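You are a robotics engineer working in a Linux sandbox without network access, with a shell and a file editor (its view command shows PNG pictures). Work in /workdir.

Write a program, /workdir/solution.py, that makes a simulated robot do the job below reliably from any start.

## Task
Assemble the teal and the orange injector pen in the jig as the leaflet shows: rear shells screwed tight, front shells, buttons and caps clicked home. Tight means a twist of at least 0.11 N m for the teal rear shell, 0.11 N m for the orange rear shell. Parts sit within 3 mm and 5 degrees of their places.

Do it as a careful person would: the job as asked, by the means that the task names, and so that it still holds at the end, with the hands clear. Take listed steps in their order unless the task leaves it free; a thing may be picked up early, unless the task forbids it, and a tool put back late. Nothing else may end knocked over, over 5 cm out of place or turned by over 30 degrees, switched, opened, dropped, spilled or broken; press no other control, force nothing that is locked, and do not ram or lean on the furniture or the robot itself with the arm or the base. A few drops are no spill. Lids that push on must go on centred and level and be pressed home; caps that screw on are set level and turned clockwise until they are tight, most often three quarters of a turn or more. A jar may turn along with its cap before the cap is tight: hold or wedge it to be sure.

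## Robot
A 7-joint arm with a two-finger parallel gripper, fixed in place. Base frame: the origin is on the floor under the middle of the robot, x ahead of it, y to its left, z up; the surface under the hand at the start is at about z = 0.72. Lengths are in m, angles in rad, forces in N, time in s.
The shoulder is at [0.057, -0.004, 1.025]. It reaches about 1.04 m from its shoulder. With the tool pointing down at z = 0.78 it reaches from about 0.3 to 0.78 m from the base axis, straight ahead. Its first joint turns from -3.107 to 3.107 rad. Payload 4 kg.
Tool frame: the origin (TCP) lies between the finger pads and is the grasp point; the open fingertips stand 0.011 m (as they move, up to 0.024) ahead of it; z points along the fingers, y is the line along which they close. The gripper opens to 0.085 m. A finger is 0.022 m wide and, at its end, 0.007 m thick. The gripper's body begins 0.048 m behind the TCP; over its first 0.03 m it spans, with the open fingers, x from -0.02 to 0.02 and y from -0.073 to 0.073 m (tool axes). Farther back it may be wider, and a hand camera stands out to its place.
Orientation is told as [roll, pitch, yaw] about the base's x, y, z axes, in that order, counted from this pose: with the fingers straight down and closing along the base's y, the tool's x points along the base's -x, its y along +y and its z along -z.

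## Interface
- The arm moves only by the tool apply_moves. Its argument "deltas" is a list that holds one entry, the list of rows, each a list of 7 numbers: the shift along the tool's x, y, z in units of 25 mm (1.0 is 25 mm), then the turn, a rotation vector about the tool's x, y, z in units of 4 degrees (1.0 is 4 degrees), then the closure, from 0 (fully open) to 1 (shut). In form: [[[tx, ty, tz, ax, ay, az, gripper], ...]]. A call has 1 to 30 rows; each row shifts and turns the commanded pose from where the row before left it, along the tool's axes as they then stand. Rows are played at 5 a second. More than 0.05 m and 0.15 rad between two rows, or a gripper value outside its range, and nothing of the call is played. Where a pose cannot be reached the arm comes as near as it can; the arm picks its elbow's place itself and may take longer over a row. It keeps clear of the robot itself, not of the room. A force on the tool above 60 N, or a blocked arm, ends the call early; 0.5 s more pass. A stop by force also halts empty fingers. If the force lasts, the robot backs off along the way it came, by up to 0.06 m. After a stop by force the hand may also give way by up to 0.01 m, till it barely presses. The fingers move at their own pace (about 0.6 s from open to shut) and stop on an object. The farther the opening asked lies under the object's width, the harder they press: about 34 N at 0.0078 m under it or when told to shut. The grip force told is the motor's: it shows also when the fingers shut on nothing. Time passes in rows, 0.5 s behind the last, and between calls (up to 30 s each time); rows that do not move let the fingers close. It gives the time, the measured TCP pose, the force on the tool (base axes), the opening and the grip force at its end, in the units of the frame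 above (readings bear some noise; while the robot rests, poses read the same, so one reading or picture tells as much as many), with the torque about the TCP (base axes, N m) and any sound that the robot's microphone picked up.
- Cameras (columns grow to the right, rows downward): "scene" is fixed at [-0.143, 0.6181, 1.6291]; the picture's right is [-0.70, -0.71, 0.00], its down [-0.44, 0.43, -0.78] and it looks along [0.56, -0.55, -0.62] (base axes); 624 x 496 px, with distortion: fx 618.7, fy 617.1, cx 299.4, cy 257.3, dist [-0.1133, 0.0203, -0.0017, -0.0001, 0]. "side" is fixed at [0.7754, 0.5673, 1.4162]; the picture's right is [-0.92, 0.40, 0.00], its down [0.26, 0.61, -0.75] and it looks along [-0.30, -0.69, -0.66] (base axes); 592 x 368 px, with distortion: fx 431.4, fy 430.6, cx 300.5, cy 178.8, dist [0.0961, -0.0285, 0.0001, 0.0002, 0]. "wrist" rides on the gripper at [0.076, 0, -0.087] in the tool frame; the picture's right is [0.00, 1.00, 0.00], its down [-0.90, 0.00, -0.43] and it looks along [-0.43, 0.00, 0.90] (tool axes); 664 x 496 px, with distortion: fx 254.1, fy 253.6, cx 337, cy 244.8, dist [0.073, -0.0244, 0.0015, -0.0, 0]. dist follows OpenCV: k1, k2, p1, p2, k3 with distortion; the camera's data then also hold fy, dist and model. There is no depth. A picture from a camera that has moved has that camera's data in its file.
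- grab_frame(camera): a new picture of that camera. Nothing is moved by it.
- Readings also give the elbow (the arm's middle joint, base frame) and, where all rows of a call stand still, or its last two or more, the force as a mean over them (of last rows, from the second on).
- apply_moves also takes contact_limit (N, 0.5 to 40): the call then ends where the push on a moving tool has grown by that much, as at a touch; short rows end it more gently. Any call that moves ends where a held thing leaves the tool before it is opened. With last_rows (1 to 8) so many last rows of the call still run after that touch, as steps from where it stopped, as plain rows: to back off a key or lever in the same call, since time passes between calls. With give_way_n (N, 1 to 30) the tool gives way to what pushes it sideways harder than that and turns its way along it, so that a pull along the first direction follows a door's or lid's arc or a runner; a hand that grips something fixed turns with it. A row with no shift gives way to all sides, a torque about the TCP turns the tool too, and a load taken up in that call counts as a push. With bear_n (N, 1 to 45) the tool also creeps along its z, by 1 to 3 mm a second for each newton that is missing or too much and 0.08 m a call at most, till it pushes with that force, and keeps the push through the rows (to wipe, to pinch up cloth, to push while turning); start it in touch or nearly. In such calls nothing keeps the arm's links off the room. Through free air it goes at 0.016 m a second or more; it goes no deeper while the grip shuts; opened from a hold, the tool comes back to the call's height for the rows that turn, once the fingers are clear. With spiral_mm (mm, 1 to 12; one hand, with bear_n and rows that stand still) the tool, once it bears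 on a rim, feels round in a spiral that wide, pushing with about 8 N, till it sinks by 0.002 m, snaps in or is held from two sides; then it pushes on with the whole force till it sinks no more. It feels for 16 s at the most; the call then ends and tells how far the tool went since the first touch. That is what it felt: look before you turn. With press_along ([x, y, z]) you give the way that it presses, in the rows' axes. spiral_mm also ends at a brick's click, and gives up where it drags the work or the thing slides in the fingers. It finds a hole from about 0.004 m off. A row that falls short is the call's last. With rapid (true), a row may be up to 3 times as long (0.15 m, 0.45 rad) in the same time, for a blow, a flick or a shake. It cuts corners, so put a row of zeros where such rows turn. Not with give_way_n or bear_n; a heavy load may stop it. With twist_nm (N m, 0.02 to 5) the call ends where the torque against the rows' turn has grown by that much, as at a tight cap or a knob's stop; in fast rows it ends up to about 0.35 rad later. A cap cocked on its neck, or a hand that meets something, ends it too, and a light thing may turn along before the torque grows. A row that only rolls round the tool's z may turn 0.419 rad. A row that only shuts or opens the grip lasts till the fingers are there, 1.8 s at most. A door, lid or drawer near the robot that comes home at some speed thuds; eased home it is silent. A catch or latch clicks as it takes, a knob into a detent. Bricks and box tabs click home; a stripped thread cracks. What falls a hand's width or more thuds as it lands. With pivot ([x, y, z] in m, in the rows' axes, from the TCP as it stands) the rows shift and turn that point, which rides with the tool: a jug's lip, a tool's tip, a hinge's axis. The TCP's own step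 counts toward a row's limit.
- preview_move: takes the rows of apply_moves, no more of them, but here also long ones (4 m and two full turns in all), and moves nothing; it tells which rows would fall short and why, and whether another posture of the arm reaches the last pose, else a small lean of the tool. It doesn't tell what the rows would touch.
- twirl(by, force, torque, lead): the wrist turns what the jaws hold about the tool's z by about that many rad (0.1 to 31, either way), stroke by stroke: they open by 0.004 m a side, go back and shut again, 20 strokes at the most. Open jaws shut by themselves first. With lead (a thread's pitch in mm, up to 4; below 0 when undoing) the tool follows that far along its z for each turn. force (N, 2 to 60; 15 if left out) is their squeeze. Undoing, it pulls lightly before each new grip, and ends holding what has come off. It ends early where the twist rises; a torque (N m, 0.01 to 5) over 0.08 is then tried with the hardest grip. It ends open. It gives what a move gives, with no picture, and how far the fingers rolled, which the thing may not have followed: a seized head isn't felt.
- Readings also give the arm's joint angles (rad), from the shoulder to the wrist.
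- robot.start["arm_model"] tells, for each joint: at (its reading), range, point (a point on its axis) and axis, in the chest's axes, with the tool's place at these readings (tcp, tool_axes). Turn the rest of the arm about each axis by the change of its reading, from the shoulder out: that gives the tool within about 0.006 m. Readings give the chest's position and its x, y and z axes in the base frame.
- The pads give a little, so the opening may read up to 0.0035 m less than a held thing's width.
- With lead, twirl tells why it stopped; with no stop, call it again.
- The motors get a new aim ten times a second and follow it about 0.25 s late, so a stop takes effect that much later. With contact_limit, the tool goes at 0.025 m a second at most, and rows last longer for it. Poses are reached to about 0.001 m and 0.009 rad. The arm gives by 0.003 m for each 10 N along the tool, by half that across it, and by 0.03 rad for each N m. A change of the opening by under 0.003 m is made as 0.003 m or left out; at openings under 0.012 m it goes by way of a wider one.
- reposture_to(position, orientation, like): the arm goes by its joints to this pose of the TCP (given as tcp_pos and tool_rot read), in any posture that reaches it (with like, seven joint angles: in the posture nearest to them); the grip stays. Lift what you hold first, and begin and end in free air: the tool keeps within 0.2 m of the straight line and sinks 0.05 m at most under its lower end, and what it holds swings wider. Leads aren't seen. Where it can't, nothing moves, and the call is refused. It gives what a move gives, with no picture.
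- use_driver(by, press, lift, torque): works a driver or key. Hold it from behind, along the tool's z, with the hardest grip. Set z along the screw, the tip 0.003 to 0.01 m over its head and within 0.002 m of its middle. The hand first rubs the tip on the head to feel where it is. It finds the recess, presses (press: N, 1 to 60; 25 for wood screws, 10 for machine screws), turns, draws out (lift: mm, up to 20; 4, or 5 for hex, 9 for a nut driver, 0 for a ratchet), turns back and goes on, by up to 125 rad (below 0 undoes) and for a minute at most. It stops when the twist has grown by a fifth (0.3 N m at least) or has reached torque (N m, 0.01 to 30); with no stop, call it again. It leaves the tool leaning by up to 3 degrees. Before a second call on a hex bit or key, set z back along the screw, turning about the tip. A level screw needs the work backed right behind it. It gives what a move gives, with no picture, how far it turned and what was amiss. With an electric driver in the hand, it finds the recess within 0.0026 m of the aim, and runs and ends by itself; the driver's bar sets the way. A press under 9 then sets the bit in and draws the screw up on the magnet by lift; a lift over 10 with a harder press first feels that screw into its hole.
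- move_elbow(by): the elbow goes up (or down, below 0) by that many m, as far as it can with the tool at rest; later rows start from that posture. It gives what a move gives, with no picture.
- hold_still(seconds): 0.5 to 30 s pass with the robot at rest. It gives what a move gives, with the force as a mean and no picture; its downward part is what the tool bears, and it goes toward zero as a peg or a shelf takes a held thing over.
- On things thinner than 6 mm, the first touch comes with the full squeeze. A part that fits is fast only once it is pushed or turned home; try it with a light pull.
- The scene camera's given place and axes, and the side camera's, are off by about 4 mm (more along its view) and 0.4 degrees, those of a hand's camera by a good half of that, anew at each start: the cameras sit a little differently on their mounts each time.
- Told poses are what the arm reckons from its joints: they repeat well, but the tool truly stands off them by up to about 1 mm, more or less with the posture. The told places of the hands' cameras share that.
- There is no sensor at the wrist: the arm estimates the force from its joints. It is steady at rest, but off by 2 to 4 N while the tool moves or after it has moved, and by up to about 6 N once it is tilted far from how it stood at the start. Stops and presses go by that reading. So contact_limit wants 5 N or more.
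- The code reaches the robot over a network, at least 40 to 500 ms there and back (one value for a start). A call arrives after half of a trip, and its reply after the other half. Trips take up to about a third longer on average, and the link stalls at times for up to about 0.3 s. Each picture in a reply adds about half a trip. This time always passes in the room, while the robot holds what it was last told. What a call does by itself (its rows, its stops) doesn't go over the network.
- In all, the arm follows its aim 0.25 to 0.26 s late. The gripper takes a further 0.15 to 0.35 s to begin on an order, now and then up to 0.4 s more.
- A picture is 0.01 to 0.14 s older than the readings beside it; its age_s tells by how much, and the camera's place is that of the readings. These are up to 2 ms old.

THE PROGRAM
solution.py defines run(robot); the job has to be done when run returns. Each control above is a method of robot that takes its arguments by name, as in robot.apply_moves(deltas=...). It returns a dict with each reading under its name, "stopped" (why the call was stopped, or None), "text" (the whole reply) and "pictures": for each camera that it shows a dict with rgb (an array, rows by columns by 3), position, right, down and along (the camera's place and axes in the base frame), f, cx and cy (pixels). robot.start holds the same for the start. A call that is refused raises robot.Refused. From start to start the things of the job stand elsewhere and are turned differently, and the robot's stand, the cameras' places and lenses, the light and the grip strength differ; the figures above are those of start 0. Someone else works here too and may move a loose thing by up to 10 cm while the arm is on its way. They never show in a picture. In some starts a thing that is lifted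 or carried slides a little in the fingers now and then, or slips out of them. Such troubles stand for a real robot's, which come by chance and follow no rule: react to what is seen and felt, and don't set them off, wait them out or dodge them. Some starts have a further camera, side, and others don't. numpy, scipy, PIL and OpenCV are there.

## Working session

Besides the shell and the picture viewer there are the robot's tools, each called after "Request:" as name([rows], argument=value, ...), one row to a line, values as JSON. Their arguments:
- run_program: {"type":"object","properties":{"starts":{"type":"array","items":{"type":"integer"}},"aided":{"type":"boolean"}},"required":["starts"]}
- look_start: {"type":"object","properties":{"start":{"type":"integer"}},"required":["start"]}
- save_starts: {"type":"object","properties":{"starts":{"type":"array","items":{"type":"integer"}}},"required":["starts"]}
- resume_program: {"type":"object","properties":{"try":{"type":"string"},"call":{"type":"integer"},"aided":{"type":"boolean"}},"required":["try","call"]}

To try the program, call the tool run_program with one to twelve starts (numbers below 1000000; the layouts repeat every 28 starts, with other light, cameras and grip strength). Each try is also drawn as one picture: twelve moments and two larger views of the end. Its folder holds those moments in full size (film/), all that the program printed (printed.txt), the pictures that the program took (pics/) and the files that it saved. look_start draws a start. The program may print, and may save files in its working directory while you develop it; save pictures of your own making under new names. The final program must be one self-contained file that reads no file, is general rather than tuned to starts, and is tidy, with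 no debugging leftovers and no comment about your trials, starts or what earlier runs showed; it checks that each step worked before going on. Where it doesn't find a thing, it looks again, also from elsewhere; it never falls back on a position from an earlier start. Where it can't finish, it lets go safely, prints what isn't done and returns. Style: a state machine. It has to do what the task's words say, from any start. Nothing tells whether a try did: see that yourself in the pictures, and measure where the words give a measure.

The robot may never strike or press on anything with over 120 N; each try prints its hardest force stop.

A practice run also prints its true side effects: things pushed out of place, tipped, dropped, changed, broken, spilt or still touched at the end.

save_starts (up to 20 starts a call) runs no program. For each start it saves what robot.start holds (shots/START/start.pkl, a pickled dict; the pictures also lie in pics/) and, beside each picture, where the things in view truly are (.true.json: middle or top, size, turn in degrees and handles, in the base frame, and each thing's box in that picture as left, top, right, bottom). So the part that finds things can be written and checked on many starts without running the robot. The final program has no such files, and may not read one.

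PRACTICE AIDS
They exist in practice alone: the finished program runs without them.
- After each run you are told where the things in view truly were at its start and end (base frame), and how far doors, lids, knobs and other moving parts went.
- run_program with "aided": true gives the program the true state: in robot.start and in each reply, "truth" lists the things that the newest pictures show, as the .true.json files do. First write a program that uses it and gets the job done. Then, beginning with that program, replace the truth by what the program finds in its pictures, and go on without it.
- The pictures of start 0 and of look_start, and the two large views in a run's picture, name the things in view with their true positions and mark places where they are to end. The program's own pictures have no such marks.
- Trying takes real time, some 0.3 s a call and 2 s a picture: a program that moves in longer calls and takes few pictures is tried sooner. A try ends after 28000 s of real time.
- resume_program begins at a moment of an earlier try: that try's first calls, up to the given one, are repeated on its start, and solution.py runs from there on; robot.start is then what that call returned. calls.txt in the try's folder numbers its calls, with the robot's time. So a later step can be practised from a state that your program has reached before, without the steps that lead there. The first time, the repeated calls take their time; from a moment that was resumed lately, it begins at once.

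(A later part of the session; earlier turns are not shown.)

Request:
run_program(starts=[5600,5685,5770,5855,5942,6029,6117,6203,6288,6377,6464,6550], aided=false)

```text
start 5600: the program ran to its end; ended at 955 s after 505 calls; force stops 0; side effects: none; picture: runs/032_start5600/film.png
truly, at the start (base frame, m): teal nose cap middle [0.472, 0.137, 0.748], turned -106.0 degrees; teal labelled syringe middle [0.627, -0.108, 0.773], turned -160.0 degrees; plunger rod middle [0.495, -0.049, 0.749], turned -59.0 degrees; drive spring middle [0.527, -0.131, 0.737], turned -76.0 degrees; orange nose cap middle [0.621, -0.194, 0.748], turned -103.0 degrees; orange labelled syringe middle [0.486, -0.213, 0.761], turned -34.0 degrees; plunger rod middle [0.751, -0.231, 0.761], turned 43.0 degrees; drive spring middle [0.541, -0.082, 0.737], turned 66.0 degrees; teal front shell middle [0.565, 0.235, 0.767], turned -106.0 degrees; teal rear shell middle [0.624, 0.218, 0.774], turned -106.0 degrees; teal trigger button middle [0.505, 0.252, 0.74], turned -106.0 degrees; teal safety cap middle [0.532, 0.12, 0.743], turned -106.0 degrees; orange front shell middle [0.654, -0.325, 0.767], turned -103.0 degrees; orange rear shell middle [0.715, -0.338, 0.774], turned -103.0 degrees; orange trigger button middle [0.572, -0.321, 0.74], turned -136.0 degrees; orange safety cap middle [0.681, -0.208, 0.743], turned -103.0 degrees
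truly, at the end (base frame, m): teal nose cap middle [0.625, -0.009, 0.748], turned -171.0 degrees; teal labelled syringe middle [0.625, -0.009, 0.78], turned 177.0 degrees; plunger rod middle [0.625, -0.009, 0.832], turned -101.0 degrees; drive spring middle [0.626, -0.099, 0.853], turned -141.0 degrees; orange nose cap middle [0.626, -0.1, 0.748], turned -144.0 degrees; orange labelled syringe middle [0.626, -0.099, 0.78], turned -74.0 degrees; plunger rod middle [0.626, -0.1, 0.832], turned -3.0 degrees; drive spring middle [0.626, -0.009, 0.853], turned 87.0 degrees; teal front shell middle [0.625, -0.009, 0.771], turned -177.0 degrees; teal rear shell middle [0.625, -0.009, 0.84], turned -129.0 degrees; teal trigger button middle [0.625, -0.009, 0.883], turned -104.0 degrees; teal safety cap middle [0.625, -0.009, 0.886], turned -90.0 degrees; orange front shell middle [0.626, -0.1, 0.771], turned -135.0 degrees; orange rear shell middle [0.626, -0.1, 0.84], turned -138.0 degrees; orange trigger button middle [0.626, -0.1, 0.883], turned 169.0 degrees; orange safety cap middle [0.626, -0.1, 0.886], turned -110.0 degrees

start 5685: the program ran to its end; ended at 1062 s after 543 calls; force stops 0; side effects: none; picture: runs/032_start5685/film.png
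truly, at the start (base frame, m): teal nose cap middle [0.526, 0.055, 0.748], turned -78.0 degrees; teal labelled syringe middle [0.494, 0.261, 0.761], turned 20.0 degrees; plunger rod middle [0.746, 0.136, 0.749], turned -75.0 degrees; drive spring middle [0.76, 0.284, 0.737], turned -81.0 degrees; orange nose cap middle [0.591, -0.184, 0.748], turned -106.0 degrees; orange labelled syringe middle [0.597, -0.104, 0.773], turned -4.0 degrees; plunger rod middle [0.647, -0.035, 0.761], turned 128.0 degrees; drive spring middle [0.488, -0.307, 0.737], turned -149.0 degrees; teal front shell middle [0.562, 0.185, 0.767], turned -78.0 degrees; teal rear shell middle [0.623, 0.198, 0.774], turned -78.0 degrees; teal trigger button middle [0.501, 0.172, 0.74], turned -78.0 degrees; teal safety cap middle [0.587, 0.068, 0.743], turned -78.0 degrees; orange front shell middle [0.618, -0.317, 0.767], turned -106.0 degrees; orange rear shell middle [0.677, -0.334, 0.774], turned -106.0 degrees; orange trigger button middle [0.558, -0.3, 0.74], turned -106.0 degrees; orange safety cap middle [0.65, -0.201, 0.743], turned -106.0 degrees
truly, at the end (base frame, m): teal nose cap middle [0.625, -0.009, 0.748], turned -140.0 degrees; teal labelled syringe middle [0.626, -0.01, 0.78], turned -63.0 degrees; plunger rod middle [0.626, -0.1, 0.832], turned -142.0 degrees; drive spring middle [0.626, -0.01, 0.853], turned -111.0 degrees; orange nose cap middle [0.626, -0.1, 0.748], turned -143.0 degrees; orange labelled syringe middle [0.626, -0.1, 0.78], turned -51.0 degrees; plunger rod middle [0.625, -0.01, 0.832], turned 76.0 degrees; drive spring middle [0.626, -0.101, 0.853], turned -113.0 degrees; teal front shell middle [0.625, -0.009, 0.771], turned -152.0 degrees; teal rear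 shell middle [0.625, -0.009, 0.84], turned -153.0 degrees; teal trigger button middle [0.625, -0.009, 0.883], turned -113.0 degrees; teal safety cap middle [0.625, -0.009, 0.886], turned -36.0 degrees; orange front shell middle [0.626, -0.1, 0.771], turned -135.0 degrees; orange rear shell middle [0.626, -0.1, 0.84], turned -167.0 degrees; orange trigger button middle [0.625, -0.1, 0.883], turned -101.0 degrees; orange safety cap middle [0.625, -0.1, 0.886], turned -112.0 degrees

start 5770: the program ran to its end; ended at 921 s after 509 calls; force stops 0; side effects: none; picture: runs/032_start5770/film.png
truly, at the start (base frame, m): teal nose cap middle [0.506, 0.18, 0.748], turned -89.0 degrees; teal labelled syringe middle [0.724, 0.14, 0.761], turned 161.0 degrees; plunger rod middle [0.579, 0.407, 0.749], turned -108.0 degrees; drive spring middle [0.614, 0.216, 0.749], turned 135.0 degrees; orange nose cap middle [0.556, -0.129, 0.748], turned -93.0 degrees; orange labelled syringe middle [0.528, 0.02, 0.761], turned -115.0 degrees; plunger rod middle [0.796, -0.145, 0.749], turned -135.0 degrees; drive spring middle [0.548, 0.08, 0.737], turned 81.0 degrees; teal front shell middle [0.566, 0.3, 0.767], turned -89.0 degrees; teal rear shell middle [0.628, 0.301, 0.774], turned -89.0 degrees; teal trigger button middle [0.504, 0.3, 0.74], turned -89.0 degrees; teal safety cap middle [0.568, 0.18, 0.743], turned -89.0 degrees; orange front shell middle [0.611, -0.253, 0.767], turned -93.0 degrees; orange rear shell middle [0.673, -0.256, 0.774], turned -93.0 degrees; orange trigger button middle [0.549, -0.249, 0.74], turned -93.0 degrees; orange safety cap middle [0.618, -0.133, 0.743], turned -93.0 degrees
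truly, at the end (base frame, m): teal nose cap middle [0.676, 0.09, 0.748], turned -146.0 degrees; teal labelled syringe middle [0.676, 0.09, 0.78], turned 38.0 degrees; plunger rod middle [0.676, 0.0, 0.832], turned 159.0 degrees; drive spring middle [0.677, 0.0, 0.853], turned 76.0 degrees; orange nose cap middle [0.676, 0.0, 0.748], turned 151.0 degrees; orange labelled syringe middle [0.676, 0.0, 0.78], turned -170.0 degrees; plunger rod middle [0.676, 0.09, 0.832], turned -177.0 degrees; drive spring middle [0.677, 0.089, 0.853], turned 65.0 degrees; teal front shell middle [0.676, 0.09, 0.771], turned -154.0 degrees; teal rear shell middle [0.676, 0.09, 0.84], turned -152.0 degrees; teal trigger button middle [0.676, 0.09, 0.883], turned -97.0 degrees; teal safety cap middle [0.676, 0.09, 0.886], turned -69.0 degrees; orange front shell middle [0.676, 0.0, 0.771], turned -125.0 degrees; orange rear shell middle [0.676, 0.0, 0.84], turned -127.0 degrees; orange trigger button middle [0.676, 0.0, 0.883], turned -41.0 degrees; orange safety cap middle [0.676, 0.0, 0.886], turned -51.0 degrees

start 5855: the program ran to its end; ended at 1018 s after 500 calls; force stops 0; side effects: none; picture: runs/032_start5855/film.png
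truly, at the start (base frame, m): teal nose cap middle [0.648, 0.21, 0.748], turned -99.0 degrees; teal labelled syringe middle [0.58, 0.105, 0.761], turned 26.0 degrees; plunger rod middle [0.578, 0.058, 0.749], turned -20.0 degrees; drive spring middle [0.568, 0.365, 0.737], turned -5.0 degrees; orange nose cap middle [0.652, -0.098, 0.748], turned -95.0 degrees; orange labelled syringe middle [0.799, -0.119, 0.773], turned 173.0 degrees; plunger rod middle [0.707, -0.283, 0.749], turned -115.0 degrees; drive spring middle [0.67, 0.087, 0.749], turned -102.0 degrees; teal front shell middle [0.727, 0.319, 0.767], turned -99.0 degrees; teal rear shell middle [0.788, 0.31, 0.774], turned -99.0 degrees; teal trigger button middle [0.665, 0.328, 0.74], turned -99.0 degrees; teal safety cap middle [0.709, 0.2, 0.743], turned -99.0 degrees; orange front shell middle [0.704, -0.223, 0.767], turned -95.0 degrees; orange rear shell middle [0.765, -0.228, 0.774], turned -95.0 degrees; orange trigger button middle [0.642, -0.218, 0.74], turned -95.0 degrees; orange safety cap middle [0.714, -0.103, 0.743], turned -95.0 degrees
truly, at the end (base frame, m): teal nose cap middle [0.675, 0.09, 0.748], turned -151.0 degrees; teal labelled syringe middle [0.675, 0.09, 0.78], turned -19.0 degrees; plunger rod middle [0.675, 0.09, 0.832], turned -61.0 degrees; drive spring middle [0.676, -0.001, 0.853], turned -64.0 degrees; orange nose cap middle [0.675, 0.0, 0.748], turned -172.0 degrees; orange labelled syringe middle [0.675, 0.0, 0.78], turned 140.0 degrees; plunger rod middle [0.676, 0.0, 0.832], turned -135.0 degrees; drive spring middle [0.674, 0.089, 0.853], turned -114.0 degrees; teal front shell middle [0.675, 0.09, 0.771], turned -157.0 degrees; teal rear shell middle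 [0.675, 0.09, 0.84], turned -155.0 degrees; teal trigger button middle [0.675, 0.09, 0.883], turned -118.0 degrees; teal safety cap middle [0.675, 0.089, 0.887], turned -77.0 degrees; orange front shell middle [0.675, 0.0, 0.771], turned -119.0 degrees; orange rear shell middle [0.675, 0.0, 0.84], turned -105.0 degrees; orange trigger button middle [0.675, 0.0, 0.883], turned -92.0 degrees; orange safety cap middle [0.675, 0.0, 0.886], turned -56.0 degrees

start 5942: the program ran to its end; ended at 1020 s after 542 calls; force stops 0; side effects: none; picture: runs/032_start5942/film.png
truly, at the start (base frame, m): teal nose cap middle [0.573, 0.15, 0.748], turned -90.0 degrees; teal labelled syringe middle [0.518, 0.312, 0.761], turned 10.0 degrees; plunger rod middle [0.741, 0.265, 0.749], turned -115.0 degrees; drive spring middle [0.738, 0.061, 0.737], turned 21.0 degrees; orange nose cap middle [0.543, -0.178, 0.748], turned -83.0 degrees; orange labelled syringe middle [0.565, -0.021, 0.761], turned -60.0 degrees; plunger rod middle [0.742, -0.224, 0.729], turned -85.0 degrees; drive spring middle [0.675, -0.009, 0.737], turned 125.0 degrees; teal front shell middle [0.635, 0.27, 0.767], turned -90.0 degrees; teal rear shell middle [0.697, 0.27, 0.774], turned -90.0 degrees; teal trigger button middle [0.573, 0.27, 0.74], turned -90.0 degrees; teal safety cap middle [0.635, 0.15, 0.743], turned -90.0 degrees; orange front shell middle [0.621, -0.289, 0.767], turned -83.0 degrees; orange rear shell middle [0.682, -0.281, 0.774], turned -83.0 degrees; orange trigger button middle [0.541, -0.285, 0.74], turned -145.0 degrees; orange safety cap middle [0.605, -0.17, 0.743], turned -83.0 degrees
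truly, at the end (base frame, m): teal nose cap middle [0.626, 0.041, 0.748], turned -149.0 degrees; teal labelled syringe middle [0.626, 0.041, 0.78], turned -65.0 degrees; plunger rod middle [0.625, -0.049, 0.832], turned 16.0 degrees; drive spring middle [0.628, 0.041, 0.853], turned -43.0 degrees; orange nose cap middle [0.625, -0.049, 0.748], turned -121.0 degrees; orange labelled syringe middle [0.624, -0.049, 0.78], turned -115.0 degrees; plunger rod middle [0.626, 0.041, 0.832], turned -73.0 degrees; drive spring middle [0.624, -0.049, 0.853], turned 97.0 degrees; teal front shell middle [0.626, 0.041, 0.771], turned -157.0 degrees; teal rear shell middle [0.626, 0.041, 0.84], turned -155.0 degrees; teal trigger button middle [0.626, 0.041, 0.883], turned -79.0 degrees; teal safety cap middle [0.626, 0.041, 0.886], turned -85.0 degrees; orange front shell middle [0.625, -0.049, 0.771], turned -115.0 degrees; orange rear shell middle [0.625, -0.049, 0.84], turned -127.0 degrees; orange trigger button middle [0.625, -0.049, 0.883], turned -107.0 degrees; orange safety cap middle [0.625, -0.049, 0.886], turned -27.0 degrees

start 6029: the program ran to its end; ended at 1004 s after 504 calls; force stops 0; side effects: none; picture: runs/032_start6029/film.png
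truly, at the start (base frame, m): teal nose cap middle [0.487, 0.277, 0.748], turned -92.0 degrees; teal labelled syringe middle [0.714, 0.12, 0.761], turned 39.0 degrees; plunger rod middle [0.537, 0.111, 0.749], turned 109.0 degrees; drive spring middle [0.791, 0.366, 0.737], turned -64.0 degrees; orange nose cap middle [0.566, -0.078, 0.748], turned -97.0 degrees; orange labelled syringe middle [0.647, -0.013, 0.761], turned 94.0 degrees; plunger rod middle [0.777, 0.05, 0.749], turned 40.0 degrees; drive spring middle [0.763, 0.124, 0.737], turned -78.0 degrees; teal front shell middle [0.552, 0.395, 0.767], turned -92.0 degrees; teal rear shell middle [0.614, 0.393, 0.774], turned -92.0 degrees; teal trigger button middle [0.49, 0.397, 0.74], turned -92.0 degrees; teal safety cap middle [0.549, 0.275, 0.743], turned -92.0 degrees; orange front shell middle [0.613, -0.205, 0.767], turned -97.0 degrees; orange rear shell middle [0.674, -0.212, 0.774], turned -97.0 degrees; orange trigger button middle [0.551, -0.197, 0.74], turned -97.0 degrees; orange safety cap middle [0.627, -0.086, 0.743], turned -97.0 degrees
truly, at the end (base frame, m): teal nose cap middle [0.625, 0.141, 0.748], turned -90.0 degrees; teal labelled syringe middle [0.625, 0.141, 0.78], turned 3.0 degrees; plunger rod middle [0.626, 0.141, 0.832], turned 129.0 degrees; drive spring middle [0.626, 0.052, 0.853], turned -94.0 degrees; orange nose cap middle [0.625, 0.05, 0.748], turned -98.0 degrees; orange labelled syringe middle [0.626, 0.051, 0.78], turned 125.0 degrees; plunger rod middle [0.625, 0.051, 0.832], turned -148.0 degrees; drive spring middle [0.625, 0.141, 0.853], turned 112.0 degrees; teal front shell middle [0.625, 0.141, 0.771], turned -95.0 degrees; teal rear shell middle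 [0.625, 0.141, 0.84], turned -151.0 degrees; teal trigger button middle [0.625, 0.141, 0.883], turned -134.0 degrees; teal safety cap middle [0.625, 0.141, 0.886], turned -91.0 degrees; orange front shell middle [0.625, 0.05, 0.771], turned -56.0 degrees; orange rear shell middle [0.625, 0.05, 0.84], turned -7.0 degrees; orange trigger button middle [0.625, 0.05, 0.883], turned -58.0 degrees; orange safety cap middle [0.625, 0.05, 0.886], turned -70.0 degrees

start 6117: the program ran to its end; ended at 894 s after 494 calls; force stops 0; side effects: none; picture: runs/032_start6117/film.png
truly, at the start (base frame, m): teal nose cap middle [0.542, 0.169, 0.748], turned -95.0 degrees; teal labelled syringe middle [0.763, 0.126, 0.761], turned 153.0 degrees; plunger rod middle [0.559, 0.24, 0.761], turned 161.0 degrees; drive spring middle [0.746, 0.248, 0.737], turned 29.0 degrees; orange nose cap middle [0.531, -0.122, 0.748], turned -104.0 degrees; orange labelled syringe middle [0.652, -0.356, 0.761], turned 19.0 degrees; plunger rod middle [0.624, 0.015, 0.761], turned 99.0 degrees; drive spring middle [0.5, -0.065, 0.737], turned 58.0 degrees; teal front shell middle [0.615, 0.282, 0.767], turned -95.0 degrees; teal rear shell middle [0.677, 0.277, 0.774], turned -95.0 degrees; teal trigger button middle [0.553, 0.288, 0.74], turned -95.0 degrees; teal safety cap middle [0.604, 0.163, 0.743], turned -95.0 degrees; orange front shell middle [0.561, -0.254, 0.767], turned -104.0 degrees; orange rear shell middle [0.621, -0.269, 0.774], turned -104.0 degrees; orange trigger button middle [0.501, -0.238, 0.74], turned -104.0 degrees; orange safety cap middle [0.591, -0.138, 0.743], turned -104.0 degrees
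truly, at the end (base frame, m): teal nose cap middle [0.626, 0.04, 0.748], turned -153.0 degrees; plunger rod middle [0.625, -0.05, 0.832], turned 86.0 degrees; drive spring middle [0.625, -0.051, 0.853], turned -87.0 degrees; orange nose cap middle [0.625, -0.05, 0.748], turned -142.0 degrees; orange labelled syringe middle [0.625, -0.05, 0.78], turned -122.0 degrees; plunger rod middle [0.626, 0.04, 0.832], turned 61.0 degrees; drive spring middle [0.625, 0.04, 0.853], turned 85.0 degrees; teal front shell middle [0.626, 0.04, 0.771], turned -160.0 degrees; teal rear shell middle [0.626, 0.04, 0.84], turned -158.0 degrees; teal trigger button middle [0.626, 0.04, 0.883], turned -119.0 degrees; teal safety cap middle [0.626, 0.04, 0.886], turned -61.0 degrees; orange front shell middle [0.625, -0.05, 0.771], turned -132.0 degrees; orange rear shell middle [0.625, -0.05, 0.84], turned -133.0 degrees; orange trigger button middle [0.625, -0.05, 0.883], turned -83.0 degrees; orange safety cap middle [0.625, -0.05, 0.887], turned -111.0 degrees; orange pen parts rack middle [0.576, -0.196, 0.744], turned -104.0 degrees

start 6203: the program ran to its end; ended at 1206 s after 597 calls; force stops 0; side effects: none; picture: runs/032_start6203/film.png
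truly, at the start (base frame, m): teal nose cap middle [0.469, 0.137, 0.748], turned -90.0 degrees; teal labelled syringe middle [0.468, 0.075, 0.761], turned -144.0 degrees; plunger rod middle [0.436, -0.033, 0.749], turned 99.0 degrees; drive spring middle [0.734, 0.262, 0.737], turned 15.0 degrees; orange nose cap middle [0.549, -0.196, 0.748], turned -95.0 degrees; orange labelled syringe middle [0.462, -0.311, 0.761], turned 105.0 degrees; plunger rod middle [0.502, -0.15, 0.729], turned 89.0 degrees; drive spring middle [0.645, -0.005, 0.737], turned -98.0 degrees; teal front shell middle [0.531, 0.257, 0.767], turned -90.0 degrees; teal rear shell middle [0.593, 0.257, 0.774], turned -90.0 degrees; teal trigger button middle [0.454, 0.266, 0.74], turned 128.0 degrees; teal safety cap middle [0.531, 0.137, 0.743], turned -90.0 degrees; orange front shell middle [0.601, -0.321, 0.767], turned -95.0 degrees; orange rear shell middle [0.662, -0.327, 0.774], turned -95.0 degrees; orange trigger button middle [0.532, -0.297, 0.74], turned 67.0 degrees; orange safety cap middle [0.611, -0.202, 0.743], turned -95.0 degrees
truly, at the end (base frame, m): teal nose cap middle [0.575, -0.01, 0.748], turned 167.0 degrees; teal labelled syringe middle [0.576, -0.01, 0.78], turned 153.0 degrees; plunger rod middle [0.576, -0.009, 0.832], turned 47.0 degrees; drive spring middle [0.576, -0.099, 0.853], turned -90.0 degrees; orange nose cap middle [0.575, -0.1, 0.748], turned -132.0 degrees; orange labelled syringe middle [0.575, -0.099, 0.78], turned 83.0 degrees; plunger rod middle [0.575, -0.099, 0.832], turned 140.0 degrees; drive spring middle [0.577, -0.01, 0.853], turned 131.0 degrees; teal front shell middle [0.575, -0.01, 0.771], turned -171.0 degrees; teal rear shell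 middle [0.575, -0.01, 0.84], turned -123.0 degrees; teal trigger button middle [0.575, -0.01, 0.883], turned 143.0 degrees; teal safety cap middle [0.575, -0.01, 0.886], turned -75.0 degrees; orange front shell middle [0.575, -0.1, 0.771], turned -123.0 degrees; orange rear shell middle [0.575, -0.1, 0.84], turned -109.0 degrees; orange trigger button middle [0.575, -0.1, 0.883], turned 101.0 degrees; orange safety cap middle [0.575, -0.1, 0.886], turned -41.0 degrees

start 6288: the program ran to its end; ended at 1004 s after 552 calls; force stops 0; side effects: none; picture: runs/032_start6288/film.png
truly, at the start (base frame, m): teal nose cap middle [0.531, 0.173, 0.748], turned -128.0 degrees; teal labelled syringe middle [0.529, -0.012, 0.761], turned -89.0 degrees; plunger rod middle [0.618, 0.113, 0.761], turned 170.0 degrees; drive spring middle [0.718, -0.058, 0.737], turned -145.0 degrees; orange nose cap middle [0.443, -0.244, 0.748], turned -76.0 degrees; orange labelled syringe middle [0.714, -0.413, 0.761], turned 114.0 degrees; plunger rod middle [0.65, -0.107, 0.761], turned -107.0 degrees; drive spring middle [0.413, -0.336, 0.728], turned 105.0 degrees; teal front shell middle [0.654, 0.23, 0.767], turned -128.0 degrees; teal rear shell middle [0.703, 0.192, 0.774], turned -128.0 degrees; teal trigger button middle [0.626, 0.273, 0.74], turned 101.0 degrees; teal safety cap middle [0.58, 0.135, 0.743], turned -128.0 degrees; orange front shell middle [0.533, -0.345, 0.767], turned -76.0 degrees; orange rear shell middle [0.593, -0.33, 0.774], turned -76.0 degrees; orange trigger button middle [0.472, -0.36, 0.74], turned -76.0 degrees; orange safety cap middle [0.503, -0.229, 0.743], turned -76.0 degrees
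truly, at the end (base frame, m): teal nose cap middle [0.625, -0.01, 0.748], turned 162.0 degrees; teal labelled syringe middle [0.625, -0.01, 0.78], turned -141.0 degrees; plunger rod middle [0.626, -0.01, 0.832], turned 108.0 degrees; drive spring middle [0.627, -0.01, 0.853], turned -102.0 degrees; orange nose cap middle [0.625, -0.1, 0.748], turned -108.0 degrees; orange labelled syringe middle [0.626, -0.1, 0.78], turned 171.0 degrees; plunger rod middle [0.626, -0.1, 0.832], turned -158.0 degrees; drive spring middle [0.626, -0.101, 0.853], turned -164.0 degrees; teal front shell middle [0.625, -0.01, 0.771], turned 176.0 degrees; teal rear shell middle [0.625, -0.01, 0.84], turned -179.0 degrees; teal trigger button middle [0.625, -0.01, 0.883], turned 91.0 degrees; teal safety cap middle [0.625, -0.01, 0.886], turned -111.0 degrees; orange front shell middle [0.625, -0.1, 0.771], turned -103.0 degrees; orange rear shell middle [0.625, -0.1, 0.84], turned -106.0 degrees; orange trigger button middle [0.625, -0.1, 0.883], turned -19.0 degrees; orange safety cap middle [0.625, -0.1, 0.886], turned -30.0 degrees

start 6377: the program ran to its end; ended at 990 s after 535 calls; force stops 0; side effects: none; picture: runs/032_start6377/film.png
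truly, at the start (base frame, m): teal nose cap middle [0.621, 0.153, 0.748], turned -110.0 degrees; teal labelled syringe middle [0.608, 0.028, 0.761], turned -74.0 degrees; plunger rod middle [0.558, 0.027, 0.749], turned 58.0 degrees; drive spring middle [0.528, 0.195, 0.737], turned 107.0 degrees; orange nose cap middle [0.679, -0.234, 0.748], turned -94.0 degrees; orange labelled syringe middle [0.668, -0.317, 0.773], turned -106.0 degrees; plunger rod middle [0.556, -0.38, 0.749], turned 143.0 degrees; drive spring middle [0.637, -0.156, 0.737], turned 98.0 degrees; teal front shell middle [0.721, 0.244, 0.767], turned -110.0 degrees; teal rear shell middle [0.779, 0.222, 0.774], turned -110.0 degrees; teal trigger button middle [0.663, 0.265, 0.74], turned -110.0 degrees; teal safety cap middle [0.679, 0.131, 0.743], turned -110.0 degrees; orange front shell middle [0.733, -0.358, 0.767], turned -94.0 degrees; orange rear shell middle [0.794, -0.362, 0.774], turned -94.0 degrees; orange trigger button middle [0.671, -0.354, 0.74], turned -94.0 degrees; orange safety cap middle [0.741, -0.238, 0.743], turned -94.0 degrees
truly, at the end (base frame, m): teal nose cap middle [0.675, -0.009, 0.748], turned -100.0 degrees; teal labelled syringe middle [0.675, -0.01, 0.78], turned -53.0 degrees; plunger rod middle [0.675, -0.01, 0.832], turned 79.0 degrees; drive spring middle [0.675, -0.1, 0.853], turned -4.0 degrees; orange nose cap middle [0.675, -0.099, 0.748], turned -58.0 degrees; orange labelled syringe middle [0.675, -0.1, 0.78], turned -140.0 degrees; plunger rod middle [0.676, -0.1, 0.832], turned 178.0 degrees; drive spring middle [0.675, -0.01, 0.853], turned 164.0 degrees; teal front shell middle [0.675, -0.009, 0.771], turned -105.0 degrees; teal rear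 shell middle [0.675, -0.009, 0.84], turned -102.0 degrees; teal trigger button middle [0.675, -0.009, 0.883], turned -118.0 degrees; teal safety cap middle [0.675, -0.009, 0.886], turned -92.0 degrees; orange front shell middle [0.675, -0.099, 0.771], turned -128.0 degrees; orange rear shell middle [0.675, -0.099, 0.84], turned -160.0 degrees; orange trigger button middle [0.675, -0.099, 0.883], turned -75.0 degrees; orange safety cap middle [0.675, -0.099, 0.886], turned -114.0 degrees

start 6464: the program ran to its end; ended at 972 s after 535 calls; force stops 0; side effects: none; picture: runs/032_start6464/film.png
truly, at the start (base frame, m): teal nose cap middle [0.65, 0.286, 0.748], turned -99.0 degrees; teal labelled syringe middle [0.858, 0.258, 0.761], turned -108.0 degrees; plunger rod middle [0.583, 0.22, 0.749], turned -146.0 degrees; drive spring middle [0.586, 0.395, 0.737], turned -73.0 degrees; orange nose cap middle [0.598, -0.112, 0.748], turned -75.0 degrees; orange labelled syringe middle [0.728, 0.108, 0.773], turned -177.0 degrees; plunger rod middle [0.647, 0.072, 0.749], turned 64.0 degrees; drive spring middle [0.784, 0.179, 0.737], turned -36.0 degrees; teal front shell middle [0.73, 0.395, 0.767], turned -99.0 degrees; teal rear shell middle [0.791, 0.386, 0.774], turned -99.0 degrees; teal trigger button middle [0.668, 0.405, 0.74], turned -99.0 degrees; teal safety cap middle [0.711, 0.277, 0.743], turned -99.0 degrees; orange front shell middle [0.689, -0.212, 0.767], turned -75.0 degrees; orange rear shell middle [0.749, -0.196, 0.774], turned -75.0 degrees; orange trigger button middle [0.608, -0.222, 0.74], turned 131.0 degrees; orange safety cap middle [0.658, -0.096, 0.743], turned -75.0 degrees
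truly, at the end (base frame, m): teal nose cap middle [0.725, 0.14, 0.748], turned -158.0 degrees; teal labelled syringe middle [0.726, 0.14, 0.78], turned -175.0 degrees; plunger rod middle [0.724, 0.051, 0.832], turned 154.0 degrees; drive spring middle [0.725, 0.051, 0.853], turned -117.0 degrees; orange nose cap middle [0.725, 0.051, 0.748], turned -104.0 degrees; orange labelled syringe middle [0.725, 0.051, 0.78], turned 135.0 degrees; plunger rod middle [0.725, 0.14, 0.832], turned 22.0 degrees; drive spring middle [0.724, 0.14, 0.853], turned -9.0 degrees; teal front shell middle [0.725, 0.14, 0.771], turned -162.0 degrees; teal rear shell middle [0.725, 0.14, 0.84], turned -160.0 degrees; teal trigger button middle [0.725, 0.14, 0.883], turned -106.0 degrees; teal safety cap middle [0.725, 0.14, 0.886], turned -79.0 degrees; orange front shell middle [0.725, 0.051, 0.771], turned -97.0 degrees; orange rear shell middle [0.725, 0.051, 0.84], turned -100.0 degrees; orange trigger button middle [0.725, 0.051, 0.883], turned 170.0 degrees; orange safety cap middle [0.725, 0.051, 0.887], turned -19.0 degrees

start 6550: the program ran to its end; ended at 1252 s after 699 calls; force stops 0; side effects: none; picture: runs/032_start6550/film.png
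truly, at the start (base frame, m): teal nose cap middle [0.491, 0.26, 0.748], turned -80.0 degrees; teal labelled syringe middle [0.651, 0.152, 0.761], turned -139.0 degrees; plunger rod middle [0.447, 0.046, 0.749], turned 30.0 degrees; drive spring middle [0.598, 0.2, 0.728], turned -172.0 degrees; orange nose cap middle [0.456, -0.099, 0.748], turned -78.0 degrees; orange labelled syringe middle [0.684, -0.26, 0.761], turned -142.0 degrees; plunger rod middle [0.514, 0.174, 0.749], turned -24.0 degrees; drive spring middle [0.57, 0.08, 0.749], turned -8.0 degrees; teal front shell middle [0.531, 0.389, 0.767], turned -80.0 degrees; teal rear shell middle [0.592, 0.4, 0.774], turned -80.0 degrees; teal trigger button middle [0.47, 0.378, 0.74], turned -80.0 degrees; teal safety cap middle [0.552, 0.271, 0.743], turned -80.0 degrees; orange front shell middle [0.542, -0.204, 0.767], turned -78.0 degrees; orange rear shell middle [0.602, -0.191, 0.774], turned -78.0 degrees; orange trigger button middle [0.482, -0.199, 0.74], turned 66.0 degrees; orange safety cap middle [0.517, -0.086, 0.743], turned -78.0 degrees
truly, at the end (base frame, m): teal nose cap middle [0.575, 0.14, 0.748], turned -139.0 degrees; teal labelled syringe middle [0.575, 0.139, 0.78], turned 130.0 degrees; plunger rod middle [0.575, 0.139, 0.832], turned -20.0 degrees; drive spring middle [0.574, 0.049, 0.853], turned 53.0 degrees; orange nose cap middle [0.575, 0.051, 0.748], turned -101.0 degrees; orange labelled syringe middle [0.575, 0.05, 0.78], turned -95.0 degrees; plunger rod middle [0.575, 0.05, 0.832], turned 86.0 degrees; drive spring middle [0.575, 0.14, 0.853], turned -18.0 degrees; teal front shell middle [0.575, 0.14, 0.771], turned -148.0 degrees; teal rear shell middle [0.575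, 0.14, 0.84], turned -116.0 degrees; teal trigger button middle [0.575, 0.14, 0.883], turned -90.0 degrees; teal safety cap middle [0.575, 0.14, 0.886], turned -77.0 degrees; orange front shell middle [0.575, 0.051, 0.771], turned -94.0 degrees; orange rear shell middle [0.575, 0.051, 0.84], turned -97.0 degrees; orange trigger button middle [0.575, 0.051, 0.883], turned -176.0 degrees; orange safety cap middle [0.575, 0.051, 0.886], turned -33.0 degrees
```

```bash
cd /workdir; cat scan3.py; python3 scan3.py 031 2>&1 | tail -30 | cut -c1-220; for d in runs/032_*; do echo "== $d: $(grep -E "Setback|Not done|Both|Traceback|END" $d/printed.txt | cut -c1-110 | tr '\n' '|')"; done; ls runs/032_start5600
```

```text
import re,sys,glob
for d in sorted(glob.glob('runs/'+sys.argv[1]+'*')):
    out=[];cur=None
    for l in open(d+'/printed.txt'):
        if l.startswith('screw'): cur={'h':[],'rel':[],'tilt':[],'w':[],'r0':None}; out.append(cur)
        elif l.strip() and not l.startswith(' '): cur=None
        if cur is None: continue
        m=re.search(r'yaw ([-\d.]+) \| .* yaw ([-\d.]+)',l)
        if m: cur['r0']=(float(m[2])-float(m[1])+180)%360-180
        m=re.search(r'touch ([-\d.]+)$',l)
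        if m: cur['h'].append(float(m[1]))
        m=re.search(r'rel ([-\d.]+) tilt (\d+)',l)
        if m: cur['rel'].append(float(m[1])); cur['tilt'].append(int(m[2]))
        if 'bear_n' in l and 'stopped' in l: cur['w'].append('STOP')
    for c in out: print(d[9:].ljust(10),c['h'],[int((r-c['r0']+180)%360-180) for r in c['rel']] if c['r0'] is not None else '',max(c['tilt'],default=''),*c['w'])
start1225  [5.0, 3.3, 1.9, 0.2, -1.0, -1.1] [71, 141, -149, -1, -1] 1
start1225  [4.7, 3.4, 1.5, 0.2, -1.0, -1.2] [73, 139, -153, 0, 0] 1
start4200  [5.7, 4.3, 2.6, 1.1, -0.2, -0.2] [71, 140, -152, -1, -1] 1
start4200  [5.9, 4.2, 2.5, 0.8, -0.4, -0.3] [71, 139, -153, 0, 0] 1
start4201  [6.1, 4.5, 3.1, 1.4, 0.2, 0.4] [72, 140, -151, 1, 1] 1
start4201  [6.2, 4.5, 3.2, 1.2, 0.1, 0.1] [72, 143, -147, 1, 0] 1
start4202  [6.4, 4.8, 3.1, 1.5, 0.4, 0.4] [72, 145, -144, 0, 0] 1
start4202  [6.4, 4.7, 3.0, 1.7, 0.4, 0.4, 0.2] [72, 144, -143, 0, -1, 0] 1 STOP
start4203  [6.6, 4.8, 3.4, 1.6, 0.4, 0.4] [72, 144, -144, -1, -1] 1
start4203  [6.3, 5.1, 3.1, 1.6, 0.5, 0.3] [71, 142, -146, 0, 0] 1
start4206  [6.1, 4.6, 3.0, 1.6, 0.1, -0.1] [74, 147, -147, 0, 0] 1
start4206  [6.3, 4.5, 2.9, 1.1, -0.1, 0.2] [72, 141, -149, 0, 0] 1
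start4209  [6.5, 5.0, 3.3, 1.6, 0.5, 0.2] [73, 145, -146, -1, -1] 1
start4209  [6.1, 4.8, 3.2, 1.5, 0.4, 0.5] [73, 146, -145, 0, 0] 1
start4227  [6.2, 4.8, 3.1, 1.5, 0.3, 0.3, 0.2] [73, 145, -148, 1, 0, 0] 0 STOP
start4227  [6.2, 4.7, 3.1, 1.5, 0.3, 0.3] [73, 145, -146, 1, 0] 0
== runs/032_start5600: Both pens are assembled.|END 955.4 cpu 105.583380167 |
== runs/032_start5685: Both pens are assembled.|END 1061.8 cpu 108.103494356 |
== runs/032_start5770: Both pens are assembled.|END 921.0 cpu 110.759852774 |
== runs/032_start5855: Both pens are assembled.|END 1017.6 cpu 105.715430899 |
== runs/032_start5942: Both pens are assembled.|END 1020.1 cpu 120.631839669 |
== runs/032_start6029: Both pens are assembled.|END 1004.0 cpu 109.513557174 |
== runs/032_start6117: Both pens are assembled.|END 893.9 cpu 106.700405342 |
== runs/032_start6203: Setback in state check: the plunger rod is not seen where it was let go|Both pens are assembled.|END 1206.3 cpu 140.514897083 |
== runs/032_start6288: Both pens are assembled.|END 1004.1 cpu 119.357977981 |
== runs/032_start6377: Both pens are assembled.|END 989.7 cpu 110.425403913 |
== runs/032_start6464: Both pens are assembled.|END 972.4 cpu 112.159318957 |
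== runs/032_start6550: Setback in state carry: the arm was stopped (stopped in row 9: the held thing left the tool; the commanded pos|Setback in state check: the plunger rod is not seen where it was let go|Both pens are assembled.|END 1252.4 cpu 163.86286741 |
calls.txt
ctx.pkl
film
film.png
pics
printed.txt
solution.py
```

```bash
cd /workdir && python3 scan3.py 032 | cut -c1-100; n=$(grep -n "Setback" runs/032_start6550/printed.txt | head -1 | cut -d: -f1); sed -n "$((n-16)),$((n+62))p" runs/032_start6550/printed.txt | cut -c1-230
```

```text
start5600  [6.1, 4.7, 2.9, 1.3, 0.3, 0.3]  
start5600  [5.9, 4.4, 2.7, 1.4, 0.2, 0.1]  
start5685  [5.8, 4.4, 2.6, 1.1, 0.1, 0.2]  
start5685  [5.9, 4.4, 2.9, 1.2, -0.0, 0.3]  
start5770  [6.5, 4.8, 3.2, 1.5, 0.3, 0.2]  
start5770  [6.2, 4.7, 3.1, 1.4, 0.4, 0.4]  
start5855  [5.8, 4.2, 2.7, 1.0, -0.4, -0.1]  
start5855  [5.9, 4.2, 2.9, 1.2, -0.1, -0.2]  
start5942  [6.2, 4.4, 2.9, 1.4, 0.1, 0.1]  
start5942  [6.3, 4.4, 2.7, 1.4, 0.2, 0.1]  
start6029  [7.7, 6.0, 4.4, 2.9, 1.8, 1.6, 1.8]  
start6029  [7.6, 6.2, 4.4, 2.9, 1.6, 1.4, 1.5]  
start6117  [6.3, 5.0, 3.1, 1.5, 0.3, 0.3]  
start6117  [6.1, 4.6, 3.4, 1.8, 0.3, 0.2]  
start6203  [5.6, 4.2, 2.4, 0.8, -0.3, -0.2]  
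start6203  [5.8, 4.3, 2.6, 0.7, -0.3, -0.3]  
start6288  [6.1, 4.6, 2.9, 1.2, 0.1, -0.1]  
start6288  [6.0, 4.5, 3.1, 1.0, 0.2, -0.0]  
start6377  [6.5, 5.1, 3.3, 1.8, 0.7, 0.4, 0.5, 0.3]   STOP STOP
start6377  [6.6, 4.9, 3.4, 1.6, 0.5, 0.6]  
start6464  [7.4, 5.8, 4.1, 2.5, 1.5, 1.5]  
start6464  [7.2, 5.7, 4.2, 2.6, 1.6, 1.1]  
start6550  [6.0, 4.2, 2.8, 0.9, -0.2, -0.0]  
start6550  [6.0, 4.3, 2.9, 1.0, -0.0, -0.0]  
      call 261 t 428.4 rows 1 {} p [576.2, 139.8, 863.9] F [2.1, -0.7, 0.8] Mz -0.02 w 22.7 ff 0.0  
check [call 262 t 429.5 cpu 81] 
   pic 81 recognise plunger rod 0.56 (0.55, 0.56, 0.6) base [575.9, 140.0, 802.0]  absent spring 0.13 dz -1.0
choose [call 264 t 432.0 cpu 81] ('plunger rod', 'orange')
   plunger rod at [408.0, 218.0, 749.0] ax [0.0, 0.0, 1.0] -> [576.0, 51.0, 803.0] ax [0.0, 0.0, 1.0] tilt 0 base [0.0, 0.0, 61.0] room [12.0, 12.0] drop 0.0 cost 0.5 pick [-0.0, 0.0, -0.52] place [-0.0, 0.0, -0.0]
approach [call 264 t 432.0 cpu 81] 
      call 265 t 433.5 rows 1 {} p [548.9, 31.2, 876.4] F [2.1, 0.6, 1.1] Mz 0.11 w 22.7 ff 0.1  
   pic 82 recognise plunger rod 0.56 (0.89, 0.35, 1.0) base [408.2, 218.0, 720.0]  
   pic 83 recognise plunger rod 0.60 (0.92, 0.39, 2.0) base [408.0, 218.1, 720.0]  
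grasp [call 269 t 437.7 cpu 82] 
      call 270 t 440.0 rows 2 {'contact_limit': 10} p [407.8, 217.8, 781.7] F [1.3, -1.0, 1.3] Mz 0.02 w 22.7 ff 0.1  
      call 271 t 441.4 rows 1 {} p [408.1, 218.3, 782.0] F [0.2, 0.0, 0.6] Mz 0.0 w 10.0 ff 45.2  
lift [call 271 t 441.4 cpu 82] 
   load 0.3
carry [call 272 t 442.5 cpu 82] 
      call 273 t 445.0 rows 12 {} p [522.2, 122.9, 915.2] F [2.3, 1.4, 0.3] Mz -0.03 w 0.0 ff 35.7 thud stopped in row 9: the held thing left the tool; the commanded pose is now the measured one
Setback in state carry: the arm was stopped (stopped in row 9: the held thing left the tool; the commanded pose is now the measured one)
recover [call 273 t 445.0 cpu 82] 
      call 274 t 445.8 rows 1 {} p [522.0, 123.0, 915.5] F [1.4, 1.9, -0.2] Mz 0.01 w 0.0 ff 37.1  
begin [call 275 t 449.8 cpu 82] 
      call 276 t 451.2 rows 0 reposture_to p [486.5, 114.5, 1029.6] F [1.2, 0.3, 1.9] Mz -0.02 w 0.0 ff 36.2  
      call 277 t 452.8 rows 1 {} p [486.5, 114.5, 1029.5] F [1.0, 0.4, 1.7] Mz -0.03 w 84.8 ff 0.0  
survey [call 277 t 452.8 cpu 82] 
   taper 0.13 axis [-0.69, 0.73, -0.02] views 23
   taper -0.23 axis [-0.69, 0.73, -0.01] views 25
   mount [0.6, 0.4, 3.2, 4.1, -1.3, 3.8] missing [] posts 16
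     orange trigger button [482.0, -198.0, 740.0] [0.0, 0.0, 1.0] (0.94, 0.7, 5.7)
     teal trigger button [470.0, 378.0, 740.0] [0.0, 0.0, 1.0] (0.82, 0.59, 3.8)
     teal safety cap [552.0, 271.0, 743.0] [0.0, 0.0, 1.0] (0.78, 0.69, 7.9)
     orange safety cap [516.0, -86.0, 743.0] [0.0, 0.0, 1.0] (0.88, 0.59, 5.0)
     orange rear shell [602.0, -190.0, 774.0] [0.0, 0.0, 1.0] (0.93, 0.66, 3.8)
     teal rear shell [592.0, 400.0, 774.0] [0.0, 0.0, 1.0] (0.84, 0.62, 4.6)
     spring [428.0, 142.0, 737.0] [0.0, 0.0, 1.0] (0.95, 0.49, 10.0)
     spring [377.0, -247.0, 737.0] [0.0, 0.0, 1.0] (0.91, 0.45, 5.5)
     plunger rod [491.0, 153.0, 729.0] [0.69, -0.73, 0.01] (0.92, 0.48, 10.6)
choose [call 328 t 540.2 cpu 104] ('plunger rod', 'orange')
   plunger rod at [491.0, 153.0, 729.0] ax [0.69, -0.73, 0.01] -> [457.0, 29.0, 729.0] ax [-0.15, 0.99, 0.0] tilt 90 base [-10.0, 0.0, 19.0] room [12.0, 12.0] drop 0.0 cost 7.6 pick [0.0, -0.01, -1.15] place [0.0, -0.0, 1.64]
approach [call 328 t 540.2 cpu 106] 
      call 329 t 548.4 rows 1 {} p [536.5, 255.5, 841.8] F [1.9, 1.2, 1.2] Mz 0.05 w 22.7 ff 0.0  
   pic 109 recognise plunger rod 0.69 (0.89, 0.53, 1.0) base [470.5, 173.8, 728.0]  
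   pic 110 recognise plunger rod 0.67 (0.93, 0.47, 2.0) base [470.5, 173.8, 727.9]  
grasp [call 333 t 552.2 cpu 106] 
      call 334 t 554.1 rows 2 {'contact_limit': 10} p [476.9, 167.2, 746.7] F [1.1, 0.0, 0.3] Mz 0.02 w 22.7 ff 0.1  
      call 335 t 555.2 rows 1 {} p [476.8, 167.1, 746.7] F [1.1, -0.2, 0.5] Mz 0.02 w 10.8 ff 44.6  
lift [call 335 t 555.2 cpu 106] 
   load 2.1
carry [call 336 t 556.4 cpu 106] 
line_up [call 337 t 562.7 cpu 106] 
   pic 111 held 0.50/0.4 0.21/2.6 0.06/15.8 0.32/4.2 now [0.4, 0.0, -0.3] 
   pic 112 held 0.44/0.7 0.12/2.3 0.07/15.5 0.29/0.6 now [0.4, 0.0, -0.3] 
insert [call 341 t 566.0 cpu 107] 
      call 342 t 568.1 rows 2 {'contact_limit': 8} p [455.8, 38.6, 747.3] F [0.3, 1.7, 1.4] Mz 0.12 w 10.8 ff 44.7  stopped in row 2: the force on the tool changed by as much as was asked; the commanded pose now lies on the ro
release [call 342 t 568.1 cpu 107] 
      call 343 t 569.1 rows 1 {} p [455.8, 38.6, 747.3] F [0.3, 2.0, 0.7] Mz 0.09 w 22.7 ff 0.0  
check [call 344 t 570.3 cpu 107] 
   pic 113 recognise plunger rod 0.14 (0.07, 0.27, 1.0) base [454.7, 30.1, 729.6]  
   pic 114 recognise plunger rod 0.28 (0.28, 0.28, 2.0) base [457.0, 28.9, 725.5]  
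Setback in state check: the plunger rod is not seen where it was let go
recover [call 348 t 575.6 cpu 108] 
      call 349 t 576.8 rows 1 {} p [554.1, 11.9, 854.3] F [0.4, 0.3, 0.2] Mz 0.04 w 22.7 ff 0.1  
begin [call 350 t 583.4 cpu 108] 
      call 351 t 584.7 rows 0 reposture_to p [500.1, 11.6, 1029.5] F [1.1, 0.4, 0.9] Mz -0.01 w 22.7 ff 0.0  
      call 352 t 586.3 rows 1 {} p [500.0, 11.6, 1029.6] F [1.0, 0.4, 0.9] Mz 0.01 w 85.3 ff 0.0  
survey [call 352 t 586.3 cpu 108] 
   taper 0.78 axis [-0.11, 0.99, -0.0] views 23
   taper 0.75 axis [-0.11, 0.99, 0.01] views 25
   mount [0.6, 0.4, 3.2, 4.1, -1.3, 3.8] missing [] posts 16
     orange trigger button [482.0, -199.0, 740.0] [0.0, 0.0, 1.0] (0.93, 0.71, 6.4)
     teal trigger button [470.0, 379.0, 740.0] [0.0, 0.0, 1.0] (0.87, 0.59, 2.9)
     teal safety cap [552.0, 271.0, 743.0] [0.0, 0.0, 1.0] (0.81, 0.66, 5.0)
     orange safety cap [517.0, -86.0, 743.0] [0.0, 0.0, 1.0] (0.87, 0.63, 6.7)
     orange rear shell [602.0, -191.0, 774.0] [0.0, 0.0, 1.0] (0.86, 0.65, 3.6)
     teal rear shell [592.0, 400.0, 774.0] [0.0, 0.0, 1.0] (0.88, 0.63, 4.1)
     spring [428.0, 143.0, 737.0] [0.0, 0.0, 1.0] (0.91, 0.45, 10.3)
     spring [378.0, -247.0, 737.0] [0.0, 0.0, 1.0] (0.91, 0.41, 5.6)
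     plunger rod [460.0, 58.0, 728.0] [-0.11, 0.99, 0.01] (0.92, 0.53, 10.3)
choose [call 402 t 674.1 cpu 131] ('plunger rod', 'orange')
   plunger rod at [460.0, 58.0, 728.0] ax [-0.11, 0.99, 0.01] -> [453.0, 58.0, 720.0] ax [0.0, 0.0, 1.0] tilt 60 base [-22.0, 0.0, 37.0] room [12.0, 12.0] drop 0.0 cost 15.7 pick [-0.02, -0.51, 1.54] place [0.22, 1.02, 1.35]
approach [call 402 t 674.1 cpu 131] 
```

```bash
cd /workdir && n=$(grep -n "Setback" runs/032_start6203/printed.txt | head -1 | cut -d: -f1); sed -n "$((n-26)),$((n+34))p" runs/032_start6203/printed.txt | cut -c1-230
```

```text
release [call 70 t 157.7 cpu 56] 
      call 71 t 158.9 rows 1 {} p [427.0, -222.5, 759.4] F [2.1, 0.7, 0.7] Mz 0.11 w 27.5 ff 0.0  
check [call 72 t 160.2 cpu 56] 
   pic 32 recognise spring 0.57 (0.89, 0.36, 1.0) base [428.2, -220.9, 720.0]  
choose [call 74 t 163.0 cpu 57] ('nose cap', 'teal')
   plunger rod at [502.0, -149.0, 729.0] ax [-1.0, 0.01, 0.0] -> [445.0, -165.0, 729.0] ax [0.26, 0.96, 0.0] tilt -90 base [48.0, 0.0, 19.0] room [12.0, 12.0] drop 0.0 cost 7.2 pick [-0.0, -0.0, 0.29] place [0.0, -0.0, -1.58]
approach [call 74 t 163.0 cpu 58] 
      call 75 t 166.8 rows 1 {} p [428.1, -110.3, 854.7] F [1.2, 0.0, 1.4] Mz 0.0 w 22.4 ff 0.1  
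   pic 33 recognise plunger rod 0.75 (0.89, 0.62, 1.0) base [530.7, -148.8, 729.6]  
   pic 34 recognise plunger rod 0.68 (0.89, 0.51, 2.0) base [531.2, -149.3, 730.7]  
grasp [call 79 t 171.0 cpu 59] 
      call 80 t 173.4 rows 2 {'contact_limit': 10} p [482.0, -148.1, 748.3] F [0.6, -0.9, 1.4] Mz 0.2 w 22.4 ff 0.0  
      call 81 t 174.8 rows 1 {} p [482.8, -149.0, 748.9] F [0.9, -0.3, 1.6] Mz 0.12 w 10.2 ff 42.6  
lift [call 81 t 174.8 cpu 59] 
   load 1.5
carry [call 82 t 176.2 cpu 59] 
line_up [call 83 t 181.3 cpu 59] 
   pic 35 held 0.63/0.9 0.54/1.2 0.12/16.8 0.48/1.3 now [-0.4, 0.0, 0.2] 
   pic 36 held 0.51/0.6 0.41/0.9 0.06/16.1 0.36/1.1 now [-0.4, 0.0, 0.2] 
insert [call 87 t 185.7 cpu 60] 
      call 88 t 187.9 rows 2 {'contact_limit': 8} p [456.7, -119.0, 749.0] F [1.2, 0.8, 2.6] Mz 0.05 w 10.2 ff 43.5  stopped in row 2: the force on the tool changed by as much as was asked; the commanded pose now lies on the ro
release [call 88 t 187.9 cpu 60] 
      call 89 t 189.5 rows 1 {} p [458.3, -118.9, 749.1] F [0.6, 0.8, 1.5] Mz -0.02 w 22.7 ff 0.1  
check [call 90 t 190.9 cpu 60] 
   pic 37 recognise plunger rod 0.24 (0.21, 0.29, 1.0) base [442.7, -164.6, 729.0]  
   pic 38 recognise plunger rod 0.27 (0.32, 0.22, 2.0) base [441.7, -163.9, 727.6]  
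Setback in state check: the plunger rod is not seen where it was let go
recover [call 94 t 199.1 cpu 60] 
      call 95 t 200.8 rows 1 {} p [401.1, -38.7, 854.4] F [2.4, -0.1, 0.7] Mz -0.03 w 22.7 ff 0.0  
begin [call 96 t 206.2 cpu 61] 
      call 97 t 208.3 rows 0 reposture_to p [497.6, -48.5, 1030.0] F [1.1, 1.3, 1.0] Mz 0.02 w 22.7 ff 0.0  
      call 98 t 210.1 rows 1 {} p [497.6, -48.6, 1029.9] F [1.0, 1.0, 0.5] Mz 0.03 w 85.1 ff 0.1  
survey [call 98 t 210.1 cpu 61] 
   taper 0.40 axis [0.27, 0.96, -0.0] views 23
   taper 0.33 axis [0.26, 0.96, -0.01] views 25
   mount [1.2, 0.2, 1.1, -0.5, -0.1, -0.6] missing [] posts 16
     orange trigger button [532.0, -296.0, 740.0] [0.0, 0.0, 1.0] (0.93, 0.68, 5.3)
     orange safety cap [611.0, -201.0, 743.0] [0.0, 0.0, 1.0] (0.87, 0.57, 5.7)
     orange nose cap [549.0, -195.0, 748.0] [0.0, 0.0, 1.0] (0.84, 0.59, 6.1)
     teal safety cap [530.0, 137.0, 743.0] [0.0, 0.0, 1.0] (0.77, 0.62, 7.8)
     teal trigger button [453.0, 266.0, 740.0] [0.0, 0.0, 1.0] (0.94, 0.6, 5.2)
     orange rear shell [662.0, -325.0, 774.0] [0.0, 0.0, 1.0] (0.85, 0.59, 4.1)
     orange syringe [462.0, -310.0, 761.0] [0.0, 0.0, 1.0] (0.88, 0.52, 4.6)
     teal rear shell [592.0, 257.0, 774.0] [0.0, 0.0, 1.0] (0.86, 0.57, 3.3)
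     teal syringe [467.0, 76.0, 761.0] [0.0, 0.0, 1.0] (0.9, 0.51, 5.6)
     orange front shell [600.0, -320.0, 767.0] [0.0, 0.0, 1.0] (0.8, 0.51, 3.7)
     teal nose cap [468.0, 137.0, 748.0] [0.0, 0.0, 1.0] (0.86, 0.57, 4.9)
     teal front shell [530.0, 257.0, 767.0] [0.0, 0.0, 1.0] (0.76, 0.52, 3.5)
     spring [733.0, 263.0, 737.0] [0.0, 0.0, 1.0] (0.92, 0.41, 6.4)
     plunger rod [435.0, -32.0, 749.0] [0.0, 0.0, 1.0] (0.84, 0.52, 10.7)
     spring [427.0, -222.0, 737.0] [0.0, 0.0, 1.0] (0.87, 0.37, 8.7)
     plunger rod [447.0, -135.0, 729.0] [0.26, 0.96, -0.01] (0.92, 0.5, 9.1)
choose [call 148 t 307.3 cpu 86] ('nose cap', 'teal')
   plunger rod at [447.0, -135.0, 729.0] ax [0.26, 0.96, -0.01] -> [448.0, -137.0, 720.0] ax [0.0, 0.0, 1.0] tilt 50 base [-16.0, 0.0, 40.0] room [12.0, 12.0] drop 0.0 cost 16.1 pick [0.01, -0.7, 1.58] place [-0.04, -0.87, -1.61]
approach [call 148 t 307.3 cpu 87] 
      call 149 t 317.7 rows 1 {} p [397.0, -234.8, 842.1] F [1.4, 1.2, 1.5] Mz 0.01 w 30.4 ff 0.0  
   pic 64 recognise plunger rod 0.72 (0.88, 0.59, 1.0) base [439.7, -162.9, 728.4]  
   pic 65 recognise plunger rod 0.72 (0.91, 0.57, 2.0) base [439.7, -162.7, 729.0]  
grasp [call 153 t 324.8 cpu 88] 
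      call 154 t 327.2 rows 2 {'contact_limit': 10} p [449.5, -127.2, 749.6] F [0.9, 0.5, 2.7] Mz -0.03 w 30.4 ff 0.0  
      call 155 t 328.6 rows 1 {} p [449.6, -127.3, 749.9] F [0.7, 0.4, 2.7] Mz -0.03 w 17.3 ff 32.4  
```

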